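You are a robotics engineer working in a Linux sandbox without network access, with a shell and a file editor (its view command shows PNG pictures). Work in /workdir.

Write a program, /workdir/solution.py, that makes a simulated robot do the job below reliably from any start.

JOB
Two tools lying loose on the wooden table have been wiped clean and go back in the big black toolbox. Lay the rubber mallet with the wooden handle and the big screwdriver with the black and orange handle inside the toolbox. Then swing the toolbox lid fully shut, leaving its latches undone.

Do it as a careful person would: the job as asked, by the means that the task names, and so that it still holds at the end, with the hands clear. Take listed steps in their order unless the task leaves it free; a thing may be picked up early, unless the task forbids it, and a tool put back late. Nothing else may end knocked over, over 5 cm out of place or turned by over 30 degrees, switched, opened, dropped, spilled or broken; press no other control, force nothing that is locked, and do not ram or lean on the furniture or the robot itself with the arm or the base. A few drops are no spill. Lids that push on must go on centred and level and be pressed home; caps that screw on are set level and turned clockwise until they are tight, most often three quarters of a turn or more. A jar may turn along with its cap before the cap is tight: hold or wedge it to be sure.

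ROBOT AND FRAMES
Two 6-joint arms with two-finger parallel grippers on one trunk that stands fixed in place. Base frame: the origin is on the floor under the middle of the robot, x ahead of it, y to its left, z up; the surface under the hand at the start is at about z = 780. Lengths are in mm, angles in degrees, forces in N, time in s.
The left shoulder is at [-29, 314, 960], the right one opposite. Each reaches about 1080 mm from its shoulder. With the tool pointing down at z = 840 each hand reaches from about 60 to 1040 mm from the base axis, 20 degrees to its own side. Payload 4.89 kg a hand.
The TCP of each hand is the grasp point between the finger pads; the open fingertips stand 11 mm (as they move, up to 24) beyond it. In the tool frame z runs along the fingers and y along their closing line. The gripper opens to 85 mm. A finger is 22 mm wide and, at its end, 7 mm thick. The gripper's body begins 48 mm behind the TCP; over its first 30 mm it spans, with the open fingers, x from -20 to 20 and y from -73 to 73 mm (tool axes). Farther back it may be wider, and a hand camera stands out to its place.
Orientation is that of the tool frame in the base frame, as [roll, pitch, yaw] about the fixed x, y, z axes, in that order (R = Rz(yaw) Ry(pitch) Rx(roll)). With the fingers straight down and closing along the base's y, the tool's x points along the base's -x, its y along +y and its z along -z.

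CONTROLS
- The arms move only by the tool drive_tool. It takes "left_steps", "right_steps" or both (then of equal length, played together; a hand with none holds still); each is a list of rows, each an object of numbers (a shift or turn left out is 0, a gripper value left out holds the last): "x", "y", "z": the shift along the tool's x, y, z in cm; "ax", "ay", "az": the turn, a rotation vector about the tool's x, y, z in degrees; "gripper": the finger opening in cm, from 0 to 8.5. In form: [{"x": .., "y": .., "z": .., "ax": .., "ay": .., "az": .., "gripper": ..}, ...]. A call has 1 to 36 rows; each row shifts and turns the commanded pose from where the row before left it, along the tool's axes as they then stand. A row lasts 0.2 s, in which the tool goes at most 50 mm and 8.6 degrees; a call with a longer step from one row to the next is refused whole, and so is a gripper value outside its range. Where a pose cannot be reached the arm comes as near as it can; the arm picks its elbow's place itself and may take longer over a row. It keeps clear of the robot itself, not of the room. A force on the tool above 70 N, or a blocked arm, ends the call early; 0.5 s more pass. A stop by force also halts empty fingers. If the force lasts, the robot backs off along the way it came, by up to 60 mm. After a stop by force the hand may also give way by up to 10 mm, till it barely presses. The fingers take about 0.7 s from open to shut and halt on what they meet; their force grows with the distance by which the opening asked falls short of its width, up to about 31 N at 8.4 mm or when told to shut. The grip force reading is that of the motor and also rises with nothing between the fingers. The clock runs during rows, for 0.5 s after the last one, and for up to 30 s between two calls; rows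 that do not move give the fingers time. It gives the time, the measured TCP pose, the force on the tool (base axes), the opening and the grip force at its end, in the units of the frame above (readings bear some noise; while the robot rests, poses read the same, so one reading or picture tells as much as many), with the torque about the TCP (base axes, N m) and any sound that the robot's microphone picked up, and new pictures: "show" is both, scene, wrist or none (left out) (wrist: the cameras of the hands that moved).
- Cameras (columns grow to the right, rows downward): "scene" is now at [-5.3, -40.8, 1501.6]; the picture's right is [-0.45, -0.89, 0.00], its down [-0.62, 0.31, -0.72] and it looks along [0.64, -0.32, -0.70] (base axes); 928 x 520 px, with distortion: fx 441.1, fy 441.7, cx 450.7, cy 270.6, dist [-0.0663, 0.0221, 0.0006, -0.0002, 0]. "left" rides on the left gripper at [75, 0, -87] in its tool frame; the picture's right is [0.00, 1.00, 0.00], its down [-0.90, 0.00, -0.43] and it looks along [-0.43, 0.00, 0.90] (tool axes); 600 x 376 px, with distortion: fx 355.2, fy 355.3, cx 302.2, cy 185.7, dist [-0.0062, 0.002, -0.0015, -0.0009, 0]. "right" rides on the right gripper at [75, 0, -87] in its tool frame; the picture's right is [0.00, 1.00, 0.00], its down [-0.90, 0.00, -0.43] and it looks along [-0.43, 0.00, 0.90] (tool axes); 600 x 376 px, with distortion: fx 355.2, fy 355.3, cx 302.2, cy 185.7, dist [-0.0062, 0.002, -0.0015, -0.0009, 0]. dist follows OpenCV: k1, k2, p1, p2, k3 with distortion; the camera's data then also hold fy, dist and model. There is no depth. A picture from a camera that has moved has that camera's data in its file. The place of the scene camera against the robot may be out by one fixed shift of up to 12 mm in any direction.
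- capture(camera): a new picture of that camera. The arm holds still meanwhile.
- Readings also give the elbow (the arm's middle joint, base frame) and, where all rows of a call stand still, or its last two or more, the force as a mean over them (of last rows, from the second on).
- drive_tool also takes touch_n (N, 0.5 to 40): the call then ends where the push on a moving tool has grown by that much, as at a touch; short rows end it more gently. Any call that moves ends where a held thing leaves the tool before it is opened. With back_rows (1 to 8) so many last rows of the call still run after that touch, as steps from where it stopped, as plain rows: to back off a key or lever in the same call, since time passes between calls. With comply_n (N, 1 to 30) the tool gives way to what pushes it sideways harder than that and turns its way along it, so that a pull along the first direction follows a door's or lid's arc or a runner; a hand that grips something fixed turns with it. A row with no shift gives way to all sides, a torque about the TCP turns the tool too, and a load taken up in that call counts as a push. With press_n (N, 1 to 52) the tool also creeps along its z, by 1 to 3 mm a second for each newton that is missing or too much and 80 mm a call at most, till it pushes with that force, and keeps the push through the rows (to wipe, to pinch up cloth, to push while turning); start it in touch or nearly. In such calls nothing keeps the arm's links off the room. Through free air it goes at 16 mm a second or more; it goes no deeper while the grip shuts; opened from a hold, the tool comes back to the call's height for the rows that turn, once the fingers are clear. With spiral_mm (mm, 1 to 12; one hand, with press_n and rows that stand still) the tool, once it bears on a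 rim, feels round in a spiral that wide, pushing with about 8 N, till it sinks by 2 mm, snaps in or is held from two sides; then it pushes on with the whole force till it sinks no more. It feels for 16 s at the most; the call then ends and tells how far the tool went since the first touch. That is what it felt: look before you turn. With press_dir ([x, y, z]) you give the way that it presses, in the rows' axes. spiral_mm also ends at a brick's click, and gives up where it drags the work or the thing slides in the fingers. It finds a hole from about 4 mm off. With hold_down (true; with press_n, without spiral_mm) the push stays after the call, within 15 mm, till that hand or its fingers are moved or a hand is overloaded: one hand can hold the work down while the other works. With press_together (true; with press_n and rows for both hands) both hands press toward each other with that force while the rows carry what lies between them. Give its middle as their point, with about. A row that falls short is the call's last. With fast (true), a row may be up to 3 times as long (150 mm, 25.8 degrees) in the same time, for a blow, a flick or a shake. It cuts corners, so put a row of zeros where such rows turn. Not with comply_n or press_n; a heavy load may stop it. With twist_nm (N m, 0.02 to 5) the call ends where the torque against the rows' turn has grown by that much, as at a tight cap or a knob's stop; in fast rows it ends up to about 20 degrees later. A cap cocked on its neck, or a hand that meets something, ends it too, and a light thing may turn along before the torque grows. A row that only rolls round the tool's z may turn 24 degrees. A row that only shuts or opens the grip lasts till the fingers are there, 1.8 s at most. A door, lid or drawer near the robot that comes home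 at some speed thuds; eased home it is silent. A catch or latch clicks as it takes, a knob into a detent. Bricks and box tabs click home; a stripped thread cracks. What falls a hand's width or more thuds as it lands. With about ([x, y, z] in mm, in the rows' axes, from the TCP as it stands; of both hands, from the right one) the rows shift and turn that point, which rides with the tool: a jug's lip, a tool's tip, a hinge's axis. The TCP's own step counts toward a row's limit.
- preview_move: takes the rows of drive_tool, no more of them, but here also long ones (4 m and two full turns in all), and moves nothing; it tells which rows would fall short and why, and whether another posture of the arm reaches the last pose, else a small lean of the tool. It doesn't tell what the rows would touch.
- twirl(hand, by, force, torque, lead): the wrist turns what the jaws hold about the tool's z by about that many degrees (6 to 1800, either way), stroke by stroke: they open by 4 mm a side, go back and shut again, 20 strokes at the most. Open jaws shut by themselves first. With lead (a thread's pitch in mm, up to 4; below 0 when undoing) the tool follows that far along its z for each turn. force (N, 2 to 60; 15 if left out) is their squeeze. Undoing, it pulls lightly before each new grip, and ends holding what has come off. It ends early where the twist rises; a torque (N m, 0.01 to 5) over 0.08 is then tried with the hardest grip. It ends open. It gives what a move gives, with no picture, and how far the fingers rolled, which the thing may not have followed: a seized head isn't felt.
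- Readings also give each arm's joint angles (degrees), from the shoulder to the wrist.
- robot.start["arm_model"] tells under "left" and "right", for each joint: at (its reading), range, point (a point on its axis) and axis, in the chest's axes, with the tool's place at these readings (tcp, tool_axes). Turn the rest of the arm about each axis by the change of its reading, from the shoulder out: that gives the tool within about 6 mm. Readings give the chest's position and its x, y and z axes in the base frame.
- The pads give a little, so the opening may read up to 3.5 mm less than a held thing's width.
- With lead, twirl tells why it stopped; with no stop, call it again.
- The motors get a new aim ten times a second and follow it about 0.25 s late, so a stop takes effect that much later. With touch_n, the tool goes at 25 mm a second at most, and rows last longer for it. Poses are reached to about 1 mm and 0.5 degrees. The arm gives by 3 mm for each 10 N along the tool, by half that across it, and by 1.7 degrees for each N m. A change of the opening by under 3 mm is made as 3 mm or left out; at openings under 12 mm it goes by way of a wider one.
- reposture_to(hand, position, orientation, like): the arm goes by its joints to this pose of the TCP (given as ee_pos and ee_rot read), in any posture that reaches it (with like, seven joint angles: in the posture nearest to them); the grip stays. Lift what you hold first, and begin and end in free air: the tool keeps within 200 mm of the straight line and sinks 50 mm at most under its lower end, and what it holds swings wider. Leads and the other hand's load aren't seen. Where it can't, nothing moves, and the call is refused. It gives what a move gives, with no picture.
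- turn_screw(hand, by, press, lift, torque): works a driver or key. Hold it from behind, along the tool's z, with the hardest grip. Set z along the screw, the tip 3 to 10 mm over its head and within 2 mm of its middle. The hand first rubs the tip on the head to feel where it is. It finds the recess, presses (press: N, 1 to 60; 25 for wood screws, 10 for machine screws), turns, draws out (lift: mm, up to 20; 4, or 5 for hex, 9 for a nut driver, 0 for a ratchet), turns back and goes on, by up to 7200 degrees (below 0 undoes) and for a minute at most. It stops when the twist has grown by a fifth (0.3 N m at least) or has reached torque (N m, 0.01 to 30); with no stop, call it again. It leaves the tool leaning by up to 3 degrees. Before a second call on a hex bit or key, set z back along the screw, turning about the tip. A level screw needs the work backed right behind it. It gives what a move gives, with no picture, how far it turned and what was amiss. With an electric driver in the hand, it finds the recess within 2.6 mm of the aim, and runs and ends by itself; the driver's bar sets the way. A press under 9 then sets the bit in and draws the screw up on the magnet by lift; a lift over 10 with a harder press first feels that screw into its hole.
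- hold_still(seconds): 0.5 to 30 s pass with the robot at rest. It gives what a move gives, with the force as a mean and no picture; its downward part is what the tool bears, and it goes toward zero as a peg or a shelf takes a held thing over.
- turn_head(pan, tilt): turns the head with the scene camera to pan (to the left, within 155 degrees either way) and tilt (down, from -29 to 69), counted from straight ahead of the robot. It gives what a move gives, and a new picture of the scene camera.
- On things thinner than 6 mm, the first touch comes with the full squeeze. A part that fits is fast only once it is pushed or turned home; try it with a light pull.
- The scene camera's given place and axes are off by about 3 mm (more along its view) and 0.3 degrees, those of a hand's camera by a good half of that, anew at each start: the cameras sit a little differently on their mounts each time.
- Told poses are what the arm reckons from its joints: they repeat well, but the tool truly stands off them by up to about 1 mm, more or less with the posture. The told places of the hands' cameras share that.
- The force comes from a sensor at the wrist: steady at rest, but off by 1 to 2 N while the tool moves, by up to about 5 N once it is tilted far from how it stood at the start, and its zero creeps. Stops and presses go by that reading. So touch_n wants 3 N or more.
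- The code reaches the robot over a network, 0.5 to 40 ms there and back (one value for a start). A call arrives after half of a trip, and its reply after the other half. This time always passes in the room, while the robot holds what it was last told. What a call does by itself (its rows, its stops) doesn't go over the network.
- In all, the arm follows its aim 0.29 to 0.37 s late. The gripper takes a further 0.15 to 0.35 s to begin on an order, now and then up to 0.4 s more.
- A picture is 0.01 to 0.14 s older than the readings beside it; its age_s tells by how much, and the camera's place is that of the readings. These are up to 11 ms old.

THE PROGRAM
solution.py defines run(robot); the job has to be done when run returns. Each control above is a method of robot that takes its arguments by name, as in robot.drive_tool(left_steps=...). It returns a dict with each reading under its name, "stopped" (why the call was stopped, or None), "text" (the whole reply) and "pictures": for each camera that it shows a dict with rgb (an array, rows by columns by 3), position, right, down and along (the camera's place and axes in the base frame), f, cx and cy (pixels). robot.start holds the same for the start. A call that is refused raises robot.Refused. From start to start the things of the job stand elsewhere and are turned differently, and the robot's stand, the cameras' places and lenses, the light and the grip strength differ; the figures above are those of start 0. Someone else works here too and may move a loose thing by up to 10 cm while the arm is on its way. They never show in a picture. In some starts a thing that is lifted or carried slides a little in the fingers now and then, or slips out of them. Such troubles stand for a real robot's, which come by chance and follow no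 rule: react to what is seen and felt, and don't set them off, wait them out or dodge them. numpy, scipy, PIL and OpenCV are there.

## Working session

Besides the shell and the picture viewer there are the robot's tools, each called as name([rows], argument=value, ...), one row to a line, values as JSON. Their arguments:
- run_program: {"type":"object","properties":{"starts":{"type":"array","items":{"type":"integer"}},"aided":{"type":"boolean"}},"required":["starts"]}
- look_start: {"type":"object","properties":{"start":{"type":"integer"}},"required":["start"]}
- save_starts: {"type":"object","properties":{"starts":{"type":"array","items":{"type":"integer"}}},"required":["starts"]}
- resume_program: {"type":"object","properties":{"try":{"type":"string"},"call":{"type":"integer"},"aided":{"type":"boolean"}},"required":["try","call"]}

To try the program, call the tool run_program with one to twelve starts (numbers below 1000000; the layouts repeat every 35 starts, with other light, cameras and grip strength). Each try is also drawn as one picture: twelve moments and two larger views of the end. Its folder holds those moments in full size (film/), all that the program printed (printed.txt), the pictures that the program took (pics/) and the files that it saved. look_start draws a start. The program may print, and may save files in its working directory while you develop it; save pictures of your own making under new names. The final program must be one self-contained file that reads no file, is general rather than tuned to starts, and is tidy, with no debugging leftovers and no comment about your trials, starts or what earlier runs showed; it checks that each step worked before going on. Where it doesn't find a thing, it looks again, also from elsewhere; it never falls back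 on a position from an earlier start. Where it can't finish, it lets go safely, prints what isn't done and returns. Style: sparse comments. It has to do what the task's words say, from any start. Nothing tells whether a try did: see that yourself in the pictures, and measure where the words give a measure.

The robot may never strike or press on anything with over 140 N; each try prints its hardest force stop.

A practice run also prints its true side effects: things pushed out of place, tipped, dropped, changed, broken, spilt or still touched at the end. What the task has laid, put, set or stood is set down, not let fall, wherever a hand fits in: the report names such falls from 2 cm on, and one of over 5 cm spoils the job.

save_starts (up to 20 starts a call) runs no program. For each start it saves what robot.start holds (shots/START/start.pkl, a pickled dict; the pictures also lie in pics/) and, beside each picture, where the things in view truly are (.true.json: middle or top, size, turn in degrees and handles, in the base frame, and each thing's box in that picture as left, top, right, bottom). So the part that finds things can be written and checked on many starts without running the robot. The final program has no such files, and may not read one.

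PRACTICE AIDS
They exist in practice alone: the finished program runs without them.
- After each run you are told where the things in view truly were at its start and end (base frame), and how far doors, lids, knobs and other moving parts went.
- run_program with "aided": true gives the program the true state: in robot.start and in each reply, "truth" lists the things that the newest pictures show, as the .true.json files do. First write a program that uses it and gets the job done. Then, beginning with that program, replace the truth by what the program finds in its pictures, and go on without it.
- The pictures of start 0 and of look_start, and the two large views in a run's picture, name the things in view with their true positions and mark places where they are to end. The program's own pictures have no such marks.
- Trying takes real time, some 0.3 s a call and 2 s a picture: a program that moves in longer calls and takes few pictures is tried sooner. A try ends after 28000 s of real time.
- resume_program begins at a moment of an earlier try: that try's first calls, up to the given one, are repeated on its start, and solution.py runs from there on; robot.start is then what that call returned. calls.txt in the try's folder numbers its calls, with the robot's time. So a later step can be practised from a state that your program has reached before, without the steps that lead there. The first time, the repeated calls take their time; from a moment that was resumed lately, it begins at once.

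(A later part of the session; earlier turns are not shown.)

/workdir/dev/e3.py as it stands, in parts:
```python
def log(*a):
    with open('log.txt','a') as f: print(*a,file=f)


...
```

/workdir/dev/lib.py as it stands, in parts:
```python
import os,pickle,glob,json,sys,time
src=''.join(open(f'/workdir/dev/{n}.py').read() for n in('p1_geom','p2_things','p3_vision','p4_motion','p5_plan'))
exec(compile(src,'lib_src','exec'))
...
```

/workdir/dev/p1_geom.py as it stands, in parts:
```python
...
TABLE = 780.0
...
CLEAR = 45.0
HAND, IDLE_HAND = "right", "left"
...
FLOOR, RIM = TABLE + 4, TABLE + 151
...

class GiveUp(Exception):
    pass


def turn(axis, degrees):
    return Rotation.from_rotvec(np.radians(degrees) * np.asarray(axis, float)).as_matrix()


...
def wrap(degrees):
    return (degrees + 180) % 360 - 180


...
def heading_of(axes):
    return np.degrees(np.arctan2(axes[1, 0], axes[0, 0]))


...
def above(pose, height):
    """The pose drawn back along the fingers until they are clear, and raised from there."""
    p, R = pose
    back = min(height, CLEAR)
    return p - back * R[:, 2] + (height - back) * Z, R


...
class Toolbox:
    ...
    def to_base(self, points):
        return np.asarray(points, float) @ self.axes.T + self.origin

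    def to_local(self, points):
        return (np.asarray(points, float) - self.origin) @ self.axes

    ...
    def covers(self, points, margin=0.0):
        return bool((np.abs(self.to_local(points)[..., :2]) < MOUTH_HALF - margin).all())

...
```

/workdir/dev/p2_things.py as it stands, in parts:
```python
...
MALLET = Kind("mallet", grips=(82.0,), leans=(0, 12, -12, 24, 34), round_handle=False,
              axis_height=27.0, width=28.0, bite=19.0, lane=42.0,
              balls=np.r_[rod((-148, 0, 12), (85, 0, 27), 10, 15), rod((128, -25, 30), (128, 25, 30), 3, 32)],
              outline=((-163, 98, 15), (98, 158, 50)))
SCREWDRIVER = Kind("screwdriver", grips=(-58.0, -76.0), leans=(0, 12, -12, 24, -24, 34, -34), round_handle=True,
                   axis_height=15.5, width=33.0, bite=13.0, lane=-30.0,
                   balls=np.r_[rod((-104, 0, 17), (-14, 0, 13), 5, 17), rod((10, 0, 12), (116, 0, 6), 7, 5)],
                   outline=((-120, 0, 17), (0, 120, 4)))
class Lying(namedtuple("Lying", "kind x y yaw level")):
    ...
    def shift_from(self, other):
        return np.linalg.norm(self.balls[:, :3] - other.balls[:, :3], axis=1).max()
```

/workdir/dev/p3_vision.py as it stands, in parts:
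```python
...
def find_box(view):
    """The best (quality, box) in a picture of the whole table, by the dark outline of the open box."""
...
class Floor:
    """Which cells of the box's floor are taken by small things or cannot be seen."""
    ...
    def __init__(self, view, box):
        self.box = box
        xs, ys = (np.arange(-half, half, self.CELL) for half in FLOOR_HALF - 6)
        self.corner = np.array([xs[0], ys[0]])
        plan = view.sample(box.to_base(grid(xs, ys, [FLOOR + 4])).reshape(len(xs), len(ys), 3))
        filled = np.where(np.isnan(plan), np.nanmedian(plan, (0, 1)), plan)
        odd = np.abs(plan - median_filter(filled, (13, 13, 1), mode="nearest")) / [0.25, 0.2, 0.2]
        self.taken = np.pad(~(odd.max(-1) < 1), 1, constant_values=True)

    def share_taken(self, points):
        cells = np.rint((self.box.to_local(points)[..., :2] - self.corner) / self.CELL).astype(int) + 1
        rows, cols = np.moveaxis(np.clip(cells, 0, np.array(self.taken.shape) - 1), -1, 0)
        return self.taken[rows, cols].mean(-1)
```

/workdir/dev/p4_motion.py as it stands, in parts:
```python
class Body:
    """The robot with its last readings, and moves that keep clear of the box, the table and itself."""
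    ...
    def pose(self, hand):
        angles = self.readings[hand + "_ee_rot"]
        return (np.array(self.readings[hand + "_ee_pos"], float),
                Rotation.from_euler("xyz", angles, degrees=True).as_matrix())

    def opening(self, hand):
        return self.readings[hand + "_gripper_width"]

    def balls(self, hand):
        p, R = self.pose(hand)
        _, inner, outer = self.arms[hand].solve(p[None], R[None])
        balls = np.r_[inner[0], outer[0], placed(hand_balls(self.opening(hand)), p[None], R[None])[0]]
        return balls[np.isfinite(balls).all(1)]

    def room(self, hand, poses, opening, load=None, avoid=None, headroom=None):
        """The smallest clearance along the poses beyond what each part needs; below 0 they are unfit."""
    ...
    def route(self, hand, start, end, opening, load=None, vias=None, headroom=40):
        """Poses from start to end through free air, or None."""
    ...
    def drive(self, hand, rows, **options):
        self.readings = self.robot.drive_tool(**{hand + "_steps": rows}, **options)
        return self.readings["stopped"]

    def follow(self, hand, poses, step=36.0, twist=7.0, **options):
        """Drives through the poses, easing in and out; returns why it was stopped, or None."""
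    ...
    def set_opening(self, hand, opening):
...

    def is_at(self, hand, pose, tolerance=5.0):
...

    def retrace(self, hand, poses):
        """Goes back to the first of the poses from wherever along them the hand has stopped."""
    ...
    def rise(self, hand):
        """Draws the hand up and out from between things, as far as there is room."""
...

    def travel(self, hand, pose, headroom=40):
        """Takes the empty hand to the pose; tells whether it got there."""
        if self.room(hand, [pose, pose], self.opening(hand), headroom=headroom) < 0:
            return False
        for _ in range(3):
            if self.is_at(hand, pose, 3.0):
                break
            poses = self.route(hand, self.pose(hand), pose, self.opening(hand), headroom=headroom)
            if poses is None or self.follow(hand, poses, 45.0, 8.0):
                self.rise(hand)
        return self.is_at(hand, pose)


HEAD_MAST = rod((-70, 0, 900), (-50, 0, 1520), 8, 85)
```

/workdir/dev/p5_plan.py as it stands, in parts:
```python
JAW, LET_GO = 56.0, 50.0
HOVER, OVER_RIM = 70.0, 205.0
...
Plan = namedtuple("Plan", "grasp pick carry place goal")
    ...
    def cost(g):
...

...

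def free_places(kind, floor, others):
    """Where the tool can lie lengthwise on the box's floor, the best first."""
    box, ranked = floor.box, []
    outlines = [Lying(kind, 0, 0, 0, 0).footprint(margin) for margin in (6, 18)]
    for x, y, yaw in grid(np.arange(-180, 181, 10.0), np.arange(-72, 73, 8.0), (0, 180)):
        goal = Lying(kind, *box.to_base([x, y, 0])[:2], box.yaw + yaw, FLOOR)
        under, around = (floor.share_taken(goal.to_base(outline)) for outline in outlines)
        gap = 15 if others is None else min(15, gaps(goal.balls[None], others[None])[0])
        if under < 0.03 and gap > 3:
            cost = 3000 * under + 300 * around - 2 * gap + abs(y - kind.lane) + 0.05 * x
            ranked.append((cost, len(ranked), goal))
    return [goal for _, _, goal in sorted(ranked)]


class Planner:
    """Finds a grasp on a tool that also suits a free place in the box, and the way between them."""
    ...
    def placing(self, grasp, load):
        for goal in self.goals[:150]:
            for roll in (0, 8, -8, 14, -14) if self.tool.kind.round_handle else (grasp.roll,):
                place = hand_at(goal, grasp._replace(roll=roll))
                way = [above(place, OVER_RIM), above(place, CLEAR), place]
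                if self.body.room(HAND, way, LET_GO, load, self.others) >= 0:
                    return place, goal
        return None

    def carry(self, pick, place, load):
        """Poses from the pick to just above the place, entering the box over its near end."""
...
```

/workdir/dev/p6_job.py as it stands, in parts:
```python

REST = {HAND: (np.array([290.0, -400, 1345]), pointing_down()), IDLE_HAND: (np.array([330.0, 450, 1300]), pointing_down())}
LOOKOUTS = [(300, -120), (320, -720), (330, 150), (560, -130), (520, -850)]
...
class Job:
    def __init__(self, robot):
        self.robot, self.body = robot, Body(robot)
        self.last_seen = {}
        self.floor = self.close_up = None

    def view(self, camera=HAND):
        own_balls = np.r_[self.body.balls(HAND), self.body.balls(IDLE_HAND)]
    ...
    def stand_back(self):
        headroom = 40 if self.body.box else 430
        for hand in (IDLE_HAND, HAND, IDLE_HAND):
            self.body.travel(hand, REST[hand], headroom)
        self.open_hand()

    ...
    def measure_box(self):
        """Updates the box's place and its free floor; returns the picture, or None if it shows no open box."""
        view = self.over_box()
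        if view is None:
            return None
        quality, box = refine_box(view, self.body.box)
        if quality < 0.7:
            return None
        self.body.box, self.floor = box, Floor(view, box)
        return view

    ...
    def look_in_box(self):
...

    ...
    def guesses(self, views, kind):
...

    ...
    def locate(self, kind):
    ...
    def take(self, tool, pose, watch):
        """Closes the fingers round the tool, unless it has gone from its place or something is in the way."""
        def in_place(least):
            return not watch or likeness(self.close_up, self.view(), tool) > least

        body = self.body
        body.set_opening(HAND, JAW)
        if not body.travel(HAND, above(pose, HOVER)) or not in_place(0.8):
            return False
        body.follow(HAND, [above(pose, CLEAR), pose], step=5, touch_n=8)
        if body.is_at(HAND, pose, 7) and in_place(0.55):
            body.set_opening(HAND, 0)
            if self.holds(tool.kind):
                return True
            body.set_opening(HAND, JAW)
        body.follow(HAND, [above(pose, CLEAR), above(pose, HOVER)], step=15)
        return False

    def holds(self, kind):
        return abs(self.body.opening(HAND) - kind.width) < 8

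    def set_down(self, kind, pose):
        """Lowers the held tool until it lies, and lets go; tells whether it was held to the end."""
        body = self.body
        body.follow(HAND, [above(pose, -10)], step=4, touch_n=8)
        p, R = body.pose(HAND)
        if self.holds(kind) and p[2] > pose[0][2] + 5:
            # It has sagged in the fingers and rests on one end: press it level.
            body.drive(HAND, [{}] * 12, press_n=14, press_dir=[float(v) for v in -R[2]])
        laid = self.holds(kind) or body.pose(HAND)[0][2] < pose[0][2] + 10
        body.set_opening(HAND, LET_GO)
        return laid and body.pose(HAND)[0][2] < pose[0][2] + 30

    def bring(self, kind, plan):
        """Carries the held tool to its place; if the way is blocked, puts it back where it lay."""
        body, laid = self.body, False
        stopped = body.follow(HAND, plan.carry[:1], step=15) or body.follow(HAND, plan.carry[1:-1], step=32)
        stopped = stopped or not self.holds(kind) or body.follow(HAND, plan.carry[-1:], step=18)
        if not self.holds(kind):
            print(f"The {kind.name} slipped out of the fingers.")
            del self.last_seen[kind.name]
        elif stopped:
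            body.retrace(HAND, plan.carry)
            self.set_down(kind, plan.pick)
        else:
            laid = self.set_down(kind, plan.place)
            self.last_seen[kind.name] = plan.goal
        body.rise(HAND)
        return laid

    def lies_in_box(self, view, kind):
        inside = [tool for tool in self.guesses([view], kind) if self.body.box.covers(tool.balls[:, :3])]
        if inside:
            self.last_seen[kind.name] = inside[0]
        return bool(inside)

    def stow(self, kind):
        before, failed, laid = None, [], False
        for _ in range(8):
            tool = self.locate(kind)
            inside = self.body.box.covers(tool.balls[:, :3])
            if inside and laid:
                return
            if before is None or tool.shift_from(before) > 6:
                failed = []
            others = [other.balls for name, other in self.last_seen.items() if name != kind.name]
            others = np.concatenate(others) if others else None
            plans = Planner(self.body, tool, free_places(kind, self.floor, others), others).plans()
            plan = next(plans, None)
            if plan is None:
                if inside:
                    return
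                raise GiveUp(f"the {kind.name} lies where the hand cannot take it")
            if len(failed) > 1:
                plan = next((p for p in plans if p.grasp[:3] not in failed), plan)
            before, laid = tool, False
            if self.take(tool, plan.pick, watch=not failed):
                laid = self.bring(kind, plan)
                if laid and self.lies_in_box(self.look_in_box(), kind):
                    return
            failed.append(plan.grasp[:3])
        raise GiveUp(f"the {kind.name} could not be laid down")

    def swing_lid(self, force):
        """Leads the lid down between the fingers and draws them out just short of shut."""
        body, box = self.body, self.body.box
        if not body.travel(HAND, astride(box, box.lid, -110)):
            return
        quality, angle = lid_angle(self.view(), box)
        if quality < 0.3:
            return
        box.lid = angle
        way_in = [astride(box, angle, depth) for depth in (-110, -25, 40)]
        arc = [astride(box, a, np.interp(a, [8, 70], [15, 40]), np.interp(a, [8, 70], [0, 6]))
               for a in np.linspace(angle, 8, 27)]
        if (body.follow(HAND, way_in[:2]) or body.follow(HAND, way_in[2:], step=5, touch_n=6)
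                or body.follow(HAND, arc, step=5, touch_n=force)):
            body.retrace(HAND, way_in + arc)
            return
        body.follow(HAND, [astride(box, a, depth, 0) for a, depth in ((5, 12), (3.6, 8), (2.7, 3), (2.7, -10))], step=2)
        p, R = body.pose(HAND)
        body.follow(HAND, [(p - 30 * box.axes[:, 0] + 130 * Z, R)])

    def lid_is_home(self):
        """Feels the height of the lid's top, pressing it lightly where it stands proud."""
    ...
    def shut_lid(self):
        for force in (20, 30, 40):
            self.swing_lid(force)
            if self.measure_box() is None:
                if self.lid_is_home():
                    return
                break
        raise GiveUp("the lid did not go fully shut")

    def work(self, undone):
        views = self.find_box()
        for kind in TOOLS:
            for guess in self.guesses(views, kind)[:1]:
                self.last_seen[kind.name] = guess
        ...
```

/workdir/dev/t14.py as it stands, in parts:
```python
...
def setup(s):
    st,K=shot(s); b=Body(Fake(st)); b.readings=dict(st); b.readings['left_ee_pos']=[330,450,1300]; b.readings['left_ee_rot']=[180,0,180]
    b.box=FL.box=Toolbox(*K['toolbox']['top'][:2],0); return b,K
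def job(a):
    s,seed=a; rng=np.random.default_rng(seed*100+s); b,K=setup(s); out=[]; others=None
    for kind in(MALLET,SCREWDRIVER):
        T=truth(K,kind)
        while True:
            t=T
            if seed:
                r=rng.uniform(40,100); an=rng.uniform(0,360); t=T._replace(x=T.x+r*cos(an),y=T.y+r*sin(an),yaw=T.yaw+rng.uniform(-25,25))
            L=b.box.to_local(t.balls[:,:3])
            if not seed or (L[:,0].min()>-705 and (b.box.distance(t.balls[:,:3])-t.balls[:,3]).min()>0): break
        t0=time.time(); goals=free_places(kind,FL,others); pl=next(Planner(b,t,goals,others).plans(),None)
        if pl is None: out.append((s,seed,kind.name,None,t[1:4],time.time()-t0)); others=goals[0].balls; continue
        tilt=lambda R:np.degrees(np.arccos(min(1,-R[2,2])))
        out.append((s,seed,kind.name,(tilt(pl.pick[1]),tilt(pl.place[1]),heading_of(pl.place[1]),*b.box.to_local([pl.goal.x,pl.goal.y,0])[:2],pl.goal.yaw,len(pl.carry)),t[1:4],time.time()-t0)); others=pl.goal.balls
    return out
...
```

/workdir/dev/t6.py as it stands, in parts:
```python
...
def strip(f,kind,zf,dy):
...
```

```bash
cd /workdir && python3 - <<'E'
s=open('dev/p6_job.py').read()
s=s[:s.index('    def work(self')]
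s+='''    def work(self):
        views = self.find_box()
        for kind in TOOLS:
            for guess in self.guesses(views, kind)[:1]:
                self.last_seen[kind.name] = guess
        missing = TOOLS
        for _ in range(2):
            for kind in missing:
                try:
                    self.stow(kind)
                except GiveUp as trouble:
                    print(f"Trouble: {trouble}.")
            view = self.look_in_box()
            missing = [kind for kind in TOOLS if kind.name not in self.stowed or not self.lies_in_box(view, kind)]
            if not missing:
                break
        if len(self.stowed) == len(TOOLS):
            self.shut_lid()

    def withdraw(self):
        """Sets down whatever the hand still holds and takes it clear."""
        body = self.body
        if any(self.holds(kind) for kind in TOOLS):
            p, R = body.pose(HAND)
            body.follow(HAND, [(p + Z * (TABLE + 25 - p[2]), R)], step=5, touch_n=8)
            body.set_opening(HAND, LET_GO)
            body.rise(HAND)
        self.stand_back()


def run(robot):
    job = Job(robot)
    for step in (job.work, job.withdraw):
        try:
            step()
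        except (GiveUp, robot.Refused) as trouble:
            print(f"Trouble: {trouble}.")
    undone = [f"the {kind.name} is not in the toolbox" for kind in TOOLS if kind.name not in job.stowed]
    undone += [] if job.lid_shut else ["the lid is not shut"]
    print("Not done: " + "; ".join(undone) + "." if undone else "Both tools lie in the toolbox and its lid is shut.")
'''
s=s.replace("        self.floor = self.close_up = None\n","        self.floor = self.close_up = None\n        self.stowed, self.lid_shut = set(), False\n")
s=s.replace('''        headroom = 40 if self.body.box else 430
''','''        headroom = 150 if self.body.box else 430
''')
s=s.replace('''        self.body.box, self.floor = box, Floor(view, box)
''','''        self.body.box, self.floor = box, self.floor or Floor(view, box)
''')
s=s.replace('''"""Updates the box's place and its free floor; returns''','''"""Updates the box's place; returns''')
s=s.replace('''        body.follow(HAND, [above(pose, CLEAR), above(pose, HOVER)], step=15)
        return False''','''        body.rise(HAND)
        return False''')
a=s.index('    def set_down'); b=s.index('    def lies_in_box')
s=s[:a]+'''    def lower(self, kind, pose):
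        """Lowers the held tool until it bears; tells whether the hand got down to the pose."""
        body = self.body
        body.follow(HAND, [above(pose, -10)], step=4, touch_n=8)
        p, R = body.pose(HAND)
        if self.holds(kind) and p[2] > pose[0][2] + 5:
            # A tool that has sagged in the fingers rests on one end, and is pressed level.
            body.drive(HAND, [{}] * 12, press_n=14, press_dir=[float(v) for v in -R[2]])
        return body.pose(HAND)[0][2] < pose[0][2] + 22

    def bring(self, kind, plan):
        """Carries the held tool to its place and lets go; if the way is blocked, puts it back where it lay."""
        body = self.body
        legs = ((plan.carry[:1], 15), (plan.carry[1:-1], 32), (plan.carry[-1:], 18))
        arrived = not any(body.follow(HAND, poses, step) or not self.holds(kind) for poses, step in legs if poses)
        laid = arrived and self.lower(kind, plan.place)
        if laid:
            self.last_seen[kind.name] = plan.goal
        elif self.holds(kind):
            if not body.retrace(HAND, plan.carry):
                self.lower(kind, plan.pick)
            elif self.holds(kind):
                raise Stuck(f"the way is blocked with the {kind.name} in hand")
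        else:
            print(f"The {kind.name} slipped out of the fingers.")
            del self.last_seen[kind.name]
        body.set_opening(HAND, LET_GO)
        body.rise(HAND)
        return laid

'''+s[b:]
a=s.index('    def stow'); b=s.index('    def swing_lid')
s=s[:a]+'''    def choose_plan(self, tool, failed):
        others = [other.balls for name, other in self.last_seen.items() if name != tool.kind.name]
        others = np.concatenate(others) if others else None
        plans = Planner(self.body, tool, free_places(tool.kind, self.body.box, self.floor, others), others).plans()
        plan = next(plans, None)
        if plan and failed.count(plan.grasp) > 1:
            plan = next((p for p in plans if all(p.grasp[:3] != grasp[:3] for grasp in failed)), plan)
        return plan

    def stow(self, kind):
        laid = kind.name in self.stowed
        self.stowed.discard(kind.name)
        before, failed = None, []
        for _ in range(8):
            tool = self.locate(kind)
            if before is None or tool.shift_from(before) > 6:
                failed = []
            inside = self.body.box.covers(tool.balls[:, :3])
            plan = None if inside and (laid or len(failed) > 2) else self.choose_plan(tool, failed)
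            if plan is None:
                if inside:
                    break
                raise GiveUp(f"the {kind.name} lies where the hand cannot take it")
            laid = self.take(tool, plan.pick, watch=not failed) and self.bring(kind, plan)
            if laid and self.lies_in_box(self.look_in_box(), kind):
                break
            before, failed = tool, failed + [plan.grasp]
        else:
            raise GiveUp(f"the {kind.name} could not be laid down")
        self.stowed.add(kind.name)

'''+s[b:]
s=s.replace('''                if self.lid_is_home():
                    return
                break
        raise GiveUp("the lid did not go fully shut")''','''                self.lid_shut = self.lid_is_home()
                return''')
s=s.replace('REST = {','TOOLS = (MALLET, SCREWDRIVER)\nREST = {')
open('dev/p6_job.py','w').write(s)

s=open('dev/p1_geom.py').read()
s=s.replace('''class GiveUp(Exception):
    pass
''','''class GiveUp(Exception):
    """A step cannot be done."""


class Stuck(Exception):
    """Nothing more can be done."""
''')
open('dev/p1_geom.py','w').write(s)
s=open('dev/p6_job.py').read()
s=s.replace("except (GiveUp, robot.Refused)","except (GiveUp, Stuck, robot.Refused)")
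open('dev/p6_job.py','w').write(s)

s=open('dev/p3_vision.py').read()
s=s.replace("        self.box = box\n        xs, ys","        xs, ys").replace("def share_taken(self, points):\n        cells = np.rint((self.box.to_local(points)[..., :2]","def share_taken(self, local_points):\n        cells = np.rint((local_points[..., :2]")
open('dev/p3_vision.py','w').write(s)
s=open('dev/p5_plan.py').read()
s=s.replace("def free_places(kind, floor, others):","def free_places(kind, box, floor, others):").replace("    box, ranked = floor.box, []\n","    ranked = []\n").replace("floor.share_taken(goal.to_base(outline))","floor.share_taken(box.to_local(goal.to_base(outline)))")
open('dev/p5_plan.py','w').write(s)
s=open('dev/p4_motion.py').read()
a=s.index('    def travel'); b=s.index('HEAD_MAST = ')
s=s[:a]+'''    def travel(self, hand, pose, headroom=150):
        """Takes the empty hand to the pose; tells whether it got there."""
        if self.room(hand, [pose, pose], self.opening(hand)) < 0:
            return False
        for _ in range(3):
            if self.is_at(hand, pose, 3.0):
                break
            start = self.pose(hand)
            lowest = min(start[0][2], pose[0][2]) - TABLE - 35
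            poses = self.route(hand, start, pose, self.opening(hand), headroom=min(headroom, lowest))
            if poses is None and start[0][2] > RIM + 200:
                break
            if poses is None or self.follow(hand, poses, 45.0, 8.0):
                self.rise(hand)
        return self.is_at(hand, pose)


'''+s[b:]
open('dev/p4_motion.py','w').write(s)
E
sed -i 's/b.box=FL.box=/b.box=/; s/free_places(kind,FL,others)/free_places(kind,b.box,FL,others)/' dev/t14.py
sed -i "s/'p5_plan')/'p5_plan','p6_job')/" dev/lib.py
cat > dev/trace.py <<'E'


# ---- dev tracing
import functools, pickle, time
def _log(*a):
    with open('log.txt','a') as f: print(*a,file=f)
def _fmt(v):
    if isinstance(v,Lying): return f'{v.kind.name}({v.x:.0f},{v.y:.0f},{v.yaw:.0f},{v.level:.0f})'
    if isinstance(v,Kind): return v.name
    if isinstance(v,Plan): return f'Plan({tuple(v.grasp)} goal {_fmt(v.goal)} place {v.place[0].round()} h{heading_of(v.place[1]):.0f} n{len(v.carry)})'
    if isinstance(v,Toolbox): return f'box{v.place.round(1)}'
    if isinstance(v,View): return 'view'
    if isinstance(v,(float,np.floating)): return f'{v:.2f}'
    if isinstance(v,np.ndarray): return str(v.round()) if v.size<5 else '.'
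    if isinstance(v,(list,tuple)): return '['+' '.join(_fmt(a) for a in v[:3])+']'
    if isinstance(v,(Job,Body)): return ''
    return str(v)[:60]
_D=[0]
def _wrap(f):
    @functools.wraps(f)
    def g(*a,**k):
        _log('  '*_D[0]+f.__name__,*map(_fmt,a)) if f.__qualname__.startswith('Job') else None
        _D[0]+=1; t0=time.process_time()
        try: r=f(*a,**k)
        finally: _D[0]-=1
        _log('  '*_D[0]+f.__name__,'->',_fmt(r),'(%.1fs)'%(time.process_time()-t0)); return r
    return g
for _n in 'find_box inspect locate take lower bring lies_in_box choose_plan stow swing_lid lid_is_home'.split(): setattr(Job,_n,_wrap(getattr(Job,_n)))
for _n in 'likeness refine_box lid_angle sightings find_box'.split(): globals()[_n]=_wrap(globals()[_n])
_drive=Body.drive
def _d(self,h,rows,**o):
    r=_drive(self,h,rows,**o); L=self.readings
    _log('  '*_D[0]+f'. {h[0]} n{len(rows)} t{L["time_s"]}',L[h+'_ee_pos'],L[h+'_ee_rot'],'F',L[h+'_ft_force'],'w',L[h+'_gripper_width'],L[h+'_grasp_force'],*o.items(),('STOP '+r[:110]) if r else '',*[l for l in L['text'].split('\n') if 'heard' in l.lower()])
    return r
Body.drive=_d
_view=Job.view; _N=[0]
def _v(self,*a):
    v=_view(self,*a); _N[0]+=1; _log('  '*_D[0]+f'pic {_N[0]}',*a)
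    pickle.dump((v.picture,{},[]),open(f'p{_N[0]:02d}.pkl','wb')); return v
Job.view=_v
E
cat > build.sh <<'E'
#!/bin/sh
cd /workdir && cat dev/p1_geom.py dev/p2_things.py dev/p3_vision.py dev/p4_motion.py dev/p5_plan.py dev/p6_job.py "$@" > solution.py && python3 -c "import ast;ast.parse(open('solution.py').read())"
E
chmod +x build.sh; ./build.sh dev/trace.py; wc solution.py
```

```text
 1066  6108 49975 solution.py
```

run_program(starts=[1,2])

```text
start 1: the program ran to its end; ended at 163 s after 64 calls; force stops 0; side effects: none; picture: runs/008_start1/film.png
truly, at the start (base frame, mm): rubber mallet middle [380.0, -649.0, 802.0], turned 90.0 degrees; toolbox top [900.0, -446.0, 784.0], turned 90.0 degrees; black and orange flat screwdriver middle [307.0, -150.0, 792.0], turned 13.0 degrees; toolbox lid middle [900.0, -693.0, 1046.0], turned to 112.0 degrees (shut 0.0, open 112.0)
truly, at the end (base frame, mm): rubber mallet middle [779.0, -410.0, 806.0], turned -179.0 degrees; toolbox top [900.0, -446.0, 784.0], turned 90.0 degrees; black and orange flat screwdriver middle [789.0, -479.0, 797.0], turned -179.0 degrees; toolbox lid middle [900.0, -446.0, 983.0], turned to -0.0 degrees (shut 0.0, open 112.0)
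truly, parts that move: toolbox lid turns from 0 (shut) to 112 (open) degrees: 112 at the start, -0 to 112 on the way, -0 at the end; chair-end toolbox latch turns from 0 (shut) to 165 (open) degrees: 165 at the start, 165 to 165 on the way, 165 at the end; bit case lid turns from 0 (shut) to 100 (open) degrees: -0 at the start, -0 to -0 on the way, -0 at the end; bit case clasp turns from 0 (shut) to 85 (open) degrees: 0 at the start, 0 to 0 on the way, 0 at the end; front-end toolbox latch turns from 0 (shut) to 165 (open) degrees: 165 at the start, 165 to 165 on the way, 165 at the end; combination pliers arm turns from 0 (shut) to 38 (open) degrees: 0 at the start, 0 to 0 on the way, 0 at the end; carrying handle turns from 0 (shut) to 90 (open) degrees: -0 at the start, -0 to -0 on the way, -0 at the end
Both tools lie in the toolbox and its lid is shut.

start 2: the program ran to its end; ended at 147 s after 61 calls; force stops 0; side effects: none; picture: runs/008_start2/film.png
truly, at the start (base frame, mm): rubber mallet middle [477.0, -766.0, 802.0], turned 136.0 degrees; toolbox top [900.0, -446.0, 784.0], turned 90.0 degrees; black and orange flat screwdriver middle [424.0, -69.0, 792.0], turned -80.0 degrees; toolbox lid middle [900.0, -693.0, 1046.0], turned to 112.0 degrees (shut 0.0, open 112.0)
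truly, at the end (base frame, mm): rubber mallet middle [780.0, -408.0, 806.0], turned -180.0 degrees; toolbox top [900.0, -446.0, 784.0], turned 90.0 degrees; black and orange flat screwdriver middle [776.0, -485.0, 797.0], turned -178.0 degrees; toolbox lid middle [900.0, -446.0, 983.0], turned to -0.0 degrees (shut 0.0, open 112.0)
truly, parts that move: toolbox lid turns from 0 (shut) to 112 (open) degrees: 112 at the start, -0 to 112 on the way, -0 at the end; chair-end toolbox latch turns from 0 (shut) to 165 (open) degrees: 165 at the start, 165 to 165 on the way, 165 at the end; bit case lid turns from 0 (shut) to 100 (open) degrees: -0 at the start, -0 to -0 on the way, -0 at the end; bit case clasp turns from 0 (shut) to 85 (open) degrees: 0 at the start, 0 to 0 on the way, 0 at the end; combination pliers arm turns from 0 (shut) to 38 (open) degrees: 0 at the start, 0 to 0 on the way, 0 at the end; front-end toolbox latch turns from 0 (shut) to 165 (open) degrees: 165 at the start, 165 to 165 on the way, 165 at the end; carrying handle turns from 0 (shut) to 90 (open) degrees: -0 at the start, -0 to -0 on the way, -0 at the end
Both tools lie in the toolbox and its lid is shut.
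```

```bash
cd /workdir && cut -c1-230 runs/008_start1/log.txt
```

```text
find_box 
  . l n13 t3.3 [330.6, 450.4, 1299.6] [-179.9, 0.1, -180.0] F [0.1, -0.4, -0.7] w 85.1 0.1 
  . r n4 t4.8 [289.6, -399.3, 1344.4] [-180.0, 0.3, -180.0] F [0.4, -0.3, -0.7] w 85.1 0.1 
  pic 1 scene
  pic 2
  find_box -> [0.67 box[ 897.8 -434.2   -1.1]] (0.3s)
  . r n9 t8.7 [567.8, -429.3, 1230.1] [179.9, -0.4, 178.9] F [0.1, -0.5, -0.2] w 85.1 0.0 
  pic 3
  refine_box -> [0.90 box[ 900.1 -446.4    0. ]] (0.1s)
find_box -> [view view] (0.5s)
sightings -> [[0.74 mallet(380,-643,89,780)] [0.74 mallet(380,-643,89,780)] [0.74 mallet(380,-643,89,780)]] (0.6s)
sightings -> [[0.83 mallet(380,-649,90,780)] [0.83 mallet(380,-649,90,780)] [0.83 mallet(380,-649,90,780)]] (0.7s)
sightings -> [[0.76 screwdriver(307,-148,13,780)] [0.76 screwdriver(307,-148,13,780)] [0.54 screwdriver(1165,-97,14,780)]] (0.3s)
sightings -> [[0.69 screwdriver(306,-150,13,780)] [0.69 screwdriver(306,-150,13,780)] [0.48 screwdriver(943,-181,63,780)]] (0.2s)
stow  mallet
  locate  mallet
    inspect  mallet(380,-649,90,780)
      . r n14 t14.1 [381.0, -549.3, 1025.3] [179.9, 0.0, 89.8] F [0.3, 0.0, 0.3] w 85.1 0.0 
      pic 4
      sightings -> [[0.86 mallet(378,-649,90,780)] [0.86 mallet(378,-649,90,780)] [0.86 mallet(378,-649,90,780)]] (0.3s)
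    inspect -> mallet(378,-649,90,780) (0.3s)
  locate -> mallet(378,-649,90,780) (0.3s)
  choose_plan  mallet(378,-649,90,780) []
  choose_plan -> Plan((82.0, 0, 0, 0) goal mallet(780,-407,180,784) place [ 698. -407.  816.] h-180 n17) (0.3s)
  take  mallet(378,-649,90,780) [[ 378. -567.  812.] .]
    . r n1 t16.2 [381.1, -549.4, 1025.5] [179.9, 0.0, 89.9] F [0.1, 0.0, 0.6] w 56.2 0.1 
    . r n6 t18.1 [378.2, -567.0, 882.0] [179.9, 0.0, 89.9] F [0.1, -0.4, 0.1] w 55.9 0.1 
    pic 5
    likeness -> 0.95 (0.0s)
    . r n16 t22.0 [378.0, -567.1, 812.2] [179.9, 0.0, 89.9] F [0.1, 0.1, 0.1] w 55.9 0.1 ('touch_n', 8) 
    pic 6
    likeness -> 0.63 (0.0s)
    . r n1 t23.5 [378.3, -567.0, 812.5] [179.8, 0.0, 89.8] F [1.7, -0.9, 2.5] w 27.4 28.1 
  take -> True (0.1s)
  bring  mallet Plan((82.0, 0, 0, 0) goal mallet(780,-407,180,784) place [ 698. -407.  816.] h-180 n17)
    . r n5 t25.2 [377.8, -566.3, 856.8] [-179.9, 0.3, 89.9] F [0.5, 0.0, -6.0] w 27.4 27.8 
    . r n33 t32.5 [698.8, -406.4, 1020.2] [179.8, -0.1, 179.8] F [0.6, -0.2, -5.6] w 27.4 28.1 
    . r n11 t35.4 [697.9, -406.8, 860.9] [179.8, -0.1, -179.7] F [0.0, -0.1, -5.4] w 27.0 27.8 
    lower  mallet [[ 698. -407.  816.] .]
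      . r n16 t38.3 [698.5, -407.2, 830.8] [179.6, -0.2, -179.8] F [1.4, -0.8, -3.7] w 27.0 27.5 ('touch_n', 8) STOP stopped in row 12 (right hand): the force on the tool changed by as much as was asked; the commanded pose now 
      . r n12 t41.4 [698.3, -407.3, 830.7] [179.5, 0.1, -179.7] F [-1.7, -0.8, 8.1] w 27.0 27.8 ('press_n', 14) ('press_dir', [-0.003490651415223732, -0.006981217765734895, 0.9999695385116514]) 
    lower -> True (0.0s)
    . r n1 t43.7 [698.1, -407.5, 830.7] [179.5, 0.0, -179.7] F [0.9, -0.2, 0.0] w 50.5 0.1 
    . r n12 t46.8 [698.0, -405.1, 1024.3] [180.0, 0.0, -179.7] F [0.1, -0.3, 0.0] w 50.5 0.0 
  bring -> True (0.0s)
  . r n8 t49.1 [569.7, -446.5, 1231.4] [180.0, 0.1, -180.0] F [0.6, -0.3, -0.2] w 50.5 0.1 
  . r n1 t50.6 [569.7, -446.3, 1231.3] [180.0, 0.1, 179.9] F [0.8, -0.4, -0.2] w 85.1 0.0 
  pic 7
  refine_box -> [0.91 box[ 8.999e+02 -4.464e+02  1.000e-01]] (0.1s)
  lies_in_box  view mallet
    sightings -> [[0.74 mallet(778,-410,-179,784)] [0.39 mallet(658,-457,-91,784)] [0.33 mallet(758,-272,180,780)]] (0.8s)
  lies_in_box -> True (0.8s)
stow -> None (1.6s)
stow  screwdriver
  locate  screwdriver
    inspect  screwdriver(307,-148,13,780)
      . r n14 t55.0 [209.0, -170.7, 1024.8] [-180.0, -0.3, -167.3] F [0.5, -0.5, -0.1] w 85.1 0.1 
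      pic 8
      sightings -> [[0.76 screwdriver(306,-150,13,780)] [0.76 screwdriver(306,-150,13,780)]] (0.0s)
    inspect -> screwdriver(306,-150,13,780) (0.1s)
  locate -> screwdriver(306,-150,13,780) (0.1s)
  choose_plan  screwdriver(306,-150,13,780) []
  choose_plan -> Plan((-58.0, 180, 0, 0) goal screwdriver(790,-479,180,784) place [ 848. -476.  815.] h0 n13) (0.2s)
  take  screwdriver(306,-150,13,780) [[ 249. -163.  807.] .]
    . r n1 t56.8 [209.0, -170.4, 1024.6] [-179.8, 0.1, -167.3] F [0.3, -0.6, -0.1] w 56.2 0.0 
    . r n6 t58.7 [248.8, -163.6, 876.6] [180.0, -0.4, -166.8] F [0.3, -0.4, 0.0] w 56.2 0.2 
    pic 9
    likeness -> 0.90 (0.0s)
    . r n17 t62.8 [249.3, -163.5, 806.2] [179.9, 0.3, -166.5] F [0.9, -0.3, 0.1] w 56.2 0.1 ('touch_n', 8) 
    pic 10
    likeness -> 0.89 (0.0s)
    . r n1 t65.0 [249.3, -163.5, 806.3] [179.9, 0.3, -166.5] F [1.0, -0.5, 0.6] w 34.6 28.2 
  take -> True (0.1s)
  bring  screwdriver Plan((-58.0, 180, 0, 0) goal screwdriver(790,-479,180,784) place [ 848. -476.  815.] h0 n13)
    . r n6 t66.9 [249.7, -163.5, 851.5] [179.9, -0.3, -166.5] F [0.1, -0.3, -1.9] w 34.6 28.0 
    . r n32 t74.0 [847.0, -470.1, 1021.8] [171.9, -0.4, 0.0] F [0.2, -0.2, -1.7] w 34.6 27.7 
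    . r n12 t77.0 [847.7, -470.0, 859.4] [172.1, 0.3, 0.2] F [0.1, -0.6, -1.4] w 34.6 27.7 
    lower  screwdriver [[ 848. -476.  815.] .]
      . r n16 t80.9 [847.7, -477.2, 812.4] [172.0, -0.2, 0.2] F [0.6, -0.5, 0.9] w 34.6 28.0 ('touch_n', 8) STOP stopped in row 16 (right hand): the force on the tool changed by as much as was asked; the commanded pose now 
    lower -> True (0.0s)
    . r n1 t82.2 [847.8, -477.2, 812.4] [172.0, -0.2, 0.2] F [0.9, -0.3, 0.1] w 50.5 0.1 
    . r n12 t85.3 [847.5, -470.8, 1011.6] [172.0, -0.2, 0.2] F [0.7, -0.4, -0.6] w 50.5 0.0 
  bring -> True (0.0s)
  . r n25 t91.0 [570.8, -445.9, 1231.1] [-179.7, -0.1, 180.0] F [0.9, -0.7, -0.6] w 50.5 0.1 
  . r n1 t92.4 [570.8, -445.9, 1231.2] [-179.7, -0.1, 180.0] F [1.0, -0.7, -0.6] w 85.1 0.0 
  pic 11
  refine_box -> [0.89 box[ 899.4 -446.8    0. ]] (0.1s)
  lies_in_box  view screwdriver
    sightings -> [[0.66 screwdriver(791,-480,-179,784)] [0.66 screwdriver(791,-480,-179,784)] [0.41 screwdriver(1080,-432,138,784)]] (0.3s)
  lies_in_box -> True (0.3s)
stow -> None (0.8s)
pic 12
refine_box -> [0.89 box[ 899.4 -446.9    0. ]] (0.1s)
lies_in_box  view mallet
  sightings -> [[0.75 mallet(778,-411,-178,784)] [0.32 mallet(761,-224,81,784)] [0.30 mallet(758,-276,-180,780)]] (0.8s)
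lies_in_box -> True (0.8s)
lies_in_box  view screwdriver
  sightings -> [[0.65 screwdriver(791,-480,-179,784)] [0.65 screwdriver(791,-480,-179,784)] [0.36 screwdriver(1061,-223,-154,780)]] (0.3s)
lies_in_box -> True (0.3s)
swing_lid  20
  . r n11 t96.9 [448.3, -712.3, 1177.5] [138.9, 60.1, 134.8] F [-1.1, 1.5, 0.2] w 85.1 0.0 
  pic 13
  lid_angle -> [0.61 111.84] (0.1s)
  . r n5 t98.7 [528.0, -711.2, 1146.1] [138.9, 60.4, 134.8] F [-1.2, 1.1, 0.8] w 85.1 0.0 
  . r n15 t102.4 [587.0, -711.6, 1121.6] [138.9, 60.4, 135.3] F [-1.3, 0.9, 0.0] w 85.1 0.1 ('touch_n', 6) 
  . r n34 t109.8 [596.5, -558.1, 1149.2] [-145.5, 62.9, -142.7] F [-1.5, 0.4, 0.5] w 85.1 0.0 ('touch_n', 20) 
  . r n34 t117.3 [591.3, -418.3, 1077.4] [-116.2, 30.6, -104.3] F [-0.8, 2.7, -1.1] w 85.1 1.2 ('touch_n', 20) 
  . r n21 t122.2 [585.2, -370.3, 999.9] [-112.5, 7.8, -93.4] F [-1.5, 1.4, -3.0] w 85.1 0.1 ('touch_n', 20) 
  . r n20 t126.9 [561.9, -364.3, 989.6] [-111.9, 3.1, -91.3] F [-1.0, 0.9, 0.1] w 85.1 0.0  heard: thud
  . r n6 t128.8 [531.6, -363.8, 1118.9] [-112.1, 2.7, -91.3] F [-1.2, 0.9, 0.0] w 85.1 0.1 
swing_lid -> None (0.2s)
. r n16 t132.7 [570.2, -446.7, 1231.1] [179.8, 0.1, -179.9] F [0.2, -0.4, -0.5] w 85.1 0.0 
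pic 14
refine_box -> [0.34 box[ 8.930e+02 -4.679e+02  1.000e-01]] (0.1s)
lid_is_home 
  . r n1 t134.5 [570.1, -446.8, 1231.2] [179.8, 0.1, -179.9] F [0.1, -0.1, -0.5] w 20.5 0.1 
  . r n6 t136.4 [633.8, -392.0, 1097.6] [-179.9, 0.1, -179.9] F [0.4, -0.9, -0.4] w 20.5 0.1 
  . r n22 t141.3 [633.9, -392.4, 1027.4] [-179.9, 0.0, -179.9] F [0.5, -0.5, 0.7] w 20.5 0.0 ('touch_n', 8) STOP stopped in row 22 (right hand): the force on the tool changed by as much as was asked; the commanded pose now 
  . r n12 t144.4 [634.1, -392.6, 1226.8] [-179.9, 0.0, -179.9] F [0.2, -1.0, -0.8] w 20.5 0.0 
lid_is_home -> True (0.0s)
. r n34 t151.9 [634.4, -392.2, 1067.3] [-179.9, 0.0, -179.9] F [0.4, -1.0, -0.1] w 20.5 0.1 ('touch_n', 8) 
. r n34 t154.7 [634.0, -392.5, 1027.4] [-179.9, 0.0, -179.9] F [0.2, -0.6, 1.9] w 20.5 0.0 ('touch_n', 8) STOP stopped in row 12 (right hand): the force on the tool changed by as much as was asked; the commanded pose now 
. r n1 t156.2 [634.0, -392.5, 1027.4] [-179.9, 0.0, -179.9] F [0.1, -0.5, -0.3] w 50.5 0.1 
. r n12 t159.3 [634.9, -391.8, 1227.2] [-179.9, 0.0, -179.9] F [0.2, -0.1, -0.7] w 50.5 0.0 
. r n11 t162.2 [290.2, -400.1, 1346.2] [-179.9, 0.0, -179.9] F [0.9, 0.1, -0.6] w 50.5 0.1 
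. r n1 t163.5 [290.2, -400.1, 1346.2] [-179.9, 0.0, -179.9] F [0.8, 0.1, -0.7] w 85.1 0.0 
```

View /workdir/runs/008_start1/film.png

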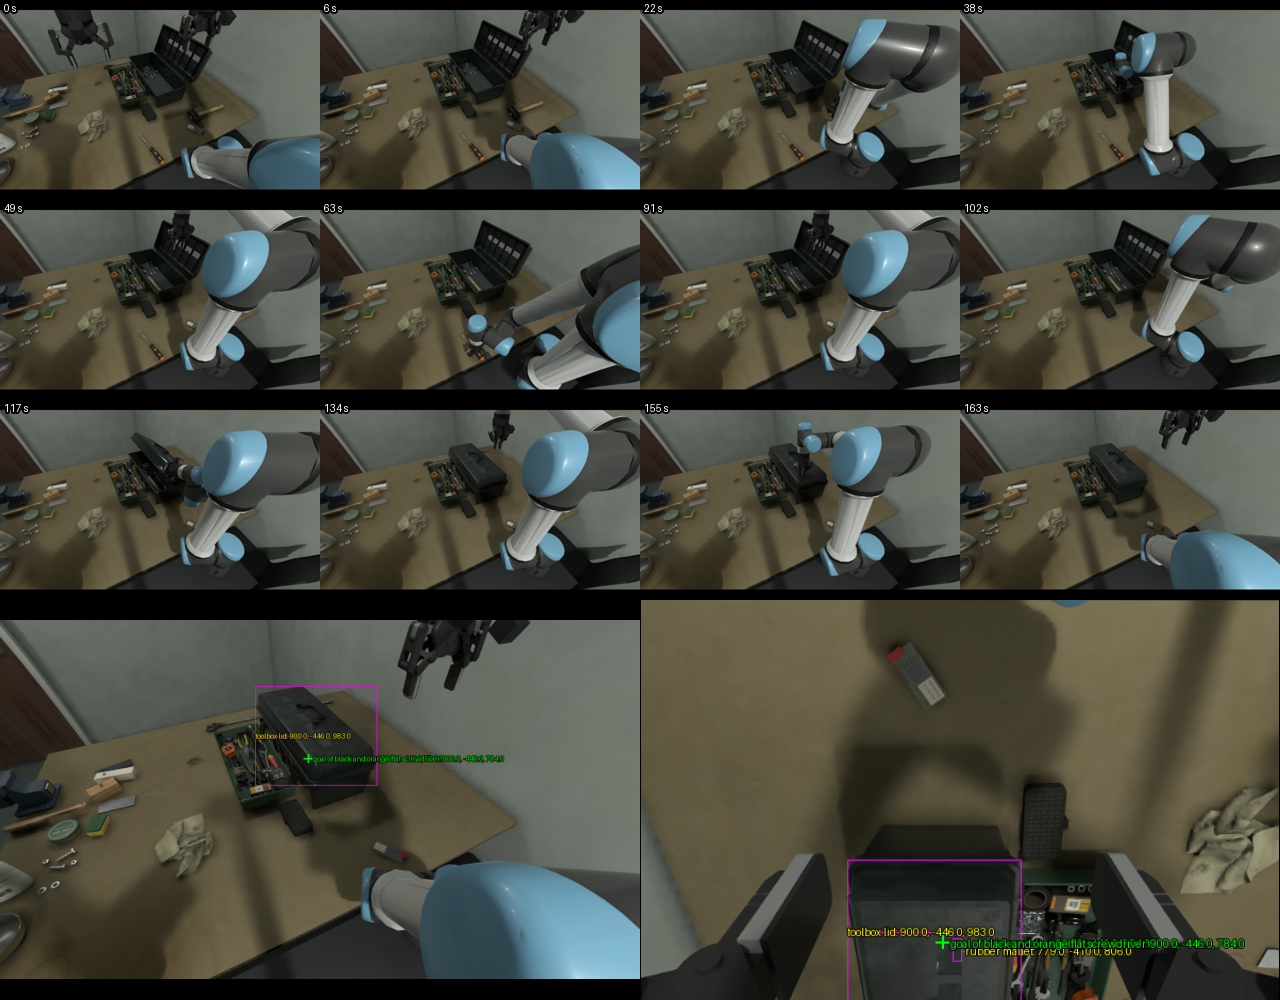

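```bash
cd /workdir && python3 - <<'E'
def sub(f,*pairs):
    s=open(f).read()
    for a,b in pairs:
        assert a in s,a
        s=s.replace(a,b)
    open(f,'w').write(s)
sub('dev/p6_job.py',("return abs(self.body.opening(HAND) - kind.width) < 8","return abs(self.body.opening(HAND) - kind.width) < 8 and self.body.readings[HAND + \"_grasp_force\"] > 6"),("pose[0][2] + 22","pose[0][2] + kind.bite + 6"))
sub('dev/p2_things.py',("bite=19.0","bite=23.0"))
sub('dev/p5_plan.py',("            cost = 3000 * under + 300 * around - 2 * gap + abs(y - kind.lane) + 0.05 * x\n            ranked.append((cost, len(ranked), goal))\n    return [goal for _, _, goal in sorted(ranked)]",
"            places.append((3000 * under + 300 * around - 2 * gap + abs(y - kind.lane) + 0.05 * x, goal))\n    return places"),
("    ranked = []\n","    places = []\n"),('"""Where the tool can lie lengthwise on the box\'s floor, the best first."""','"""(cost, place) wherever the tool can lie lengthwise on the box\'s floor."""'),
("        for goal in self.goals[:150]:","        def cost(entry):\n            return entry[0] + abs(wrap(entry[1].yaw + grasp.flip - 180)) / 12\n\n        for _, goal in sorted(self.goals, key=cost)[:150]:"))
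E
cat > dev/sub.py <<'E'
def sub(f,*pairs):
    s=open(f).read()
    for a,b in pairs:
        assert a in s,a
        s=s.replace(a,b)
    open(f,'w').write(s)
E
cat > dev/rep.py <<'E'
import sys,glob,re
for d in sorted(sum([glob.glob('runs/'+a+'_*') for a in sys.argv[1:]],[]),key=lambda d:(d[5:8],int(d.split('start')[1]))):
    try: L=open(d+'/log.txt').read().split('\n')
    except FileNotFoundError: continue
    def g(p): return [m.group(1) for l in L for m in [re.search(p,l)] if m]
    stops=[l.strip()[:20]+l[l.index('STOP'):][:90] for l in L if 'STOP' in l and 'changed by as much' not in l]
    lows=[]
    for i,l in enumerate(L):
        if l.strip().startswith('lower  '):
            z0=float(re.findall(r'-?[\d.]+',l)[2]); j=i+1
            while 'lower ->' not in L[j]: j+=1
            lows.append('/'.join('%.0f'%(float(re.search(r'\[.*?, .*?, (.*?)\]',x).group(1))-z0) for x in L[i+1:j] if '[' in x))
    print(d[5:],'take',''.join(a[0] for a in g(r'take -> (\w+)')),'bring',''.join(a[0] for a in g(r'bring -> (\w+)')),'insp',len(g(r'(inspect ->)')),'like',*g(r'likeness -> ([-\d.]+)'),'low',*lows,'box',*g(r'refine_box -> \[([-\d.]+)'),'lid',*g(r'lid_angle -> \[(.*?)\]'),*g(r'lid_is_home -> (\w+)'),*stops)
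E
./build.sh dev/trace.py
```

```text
(no output)
```

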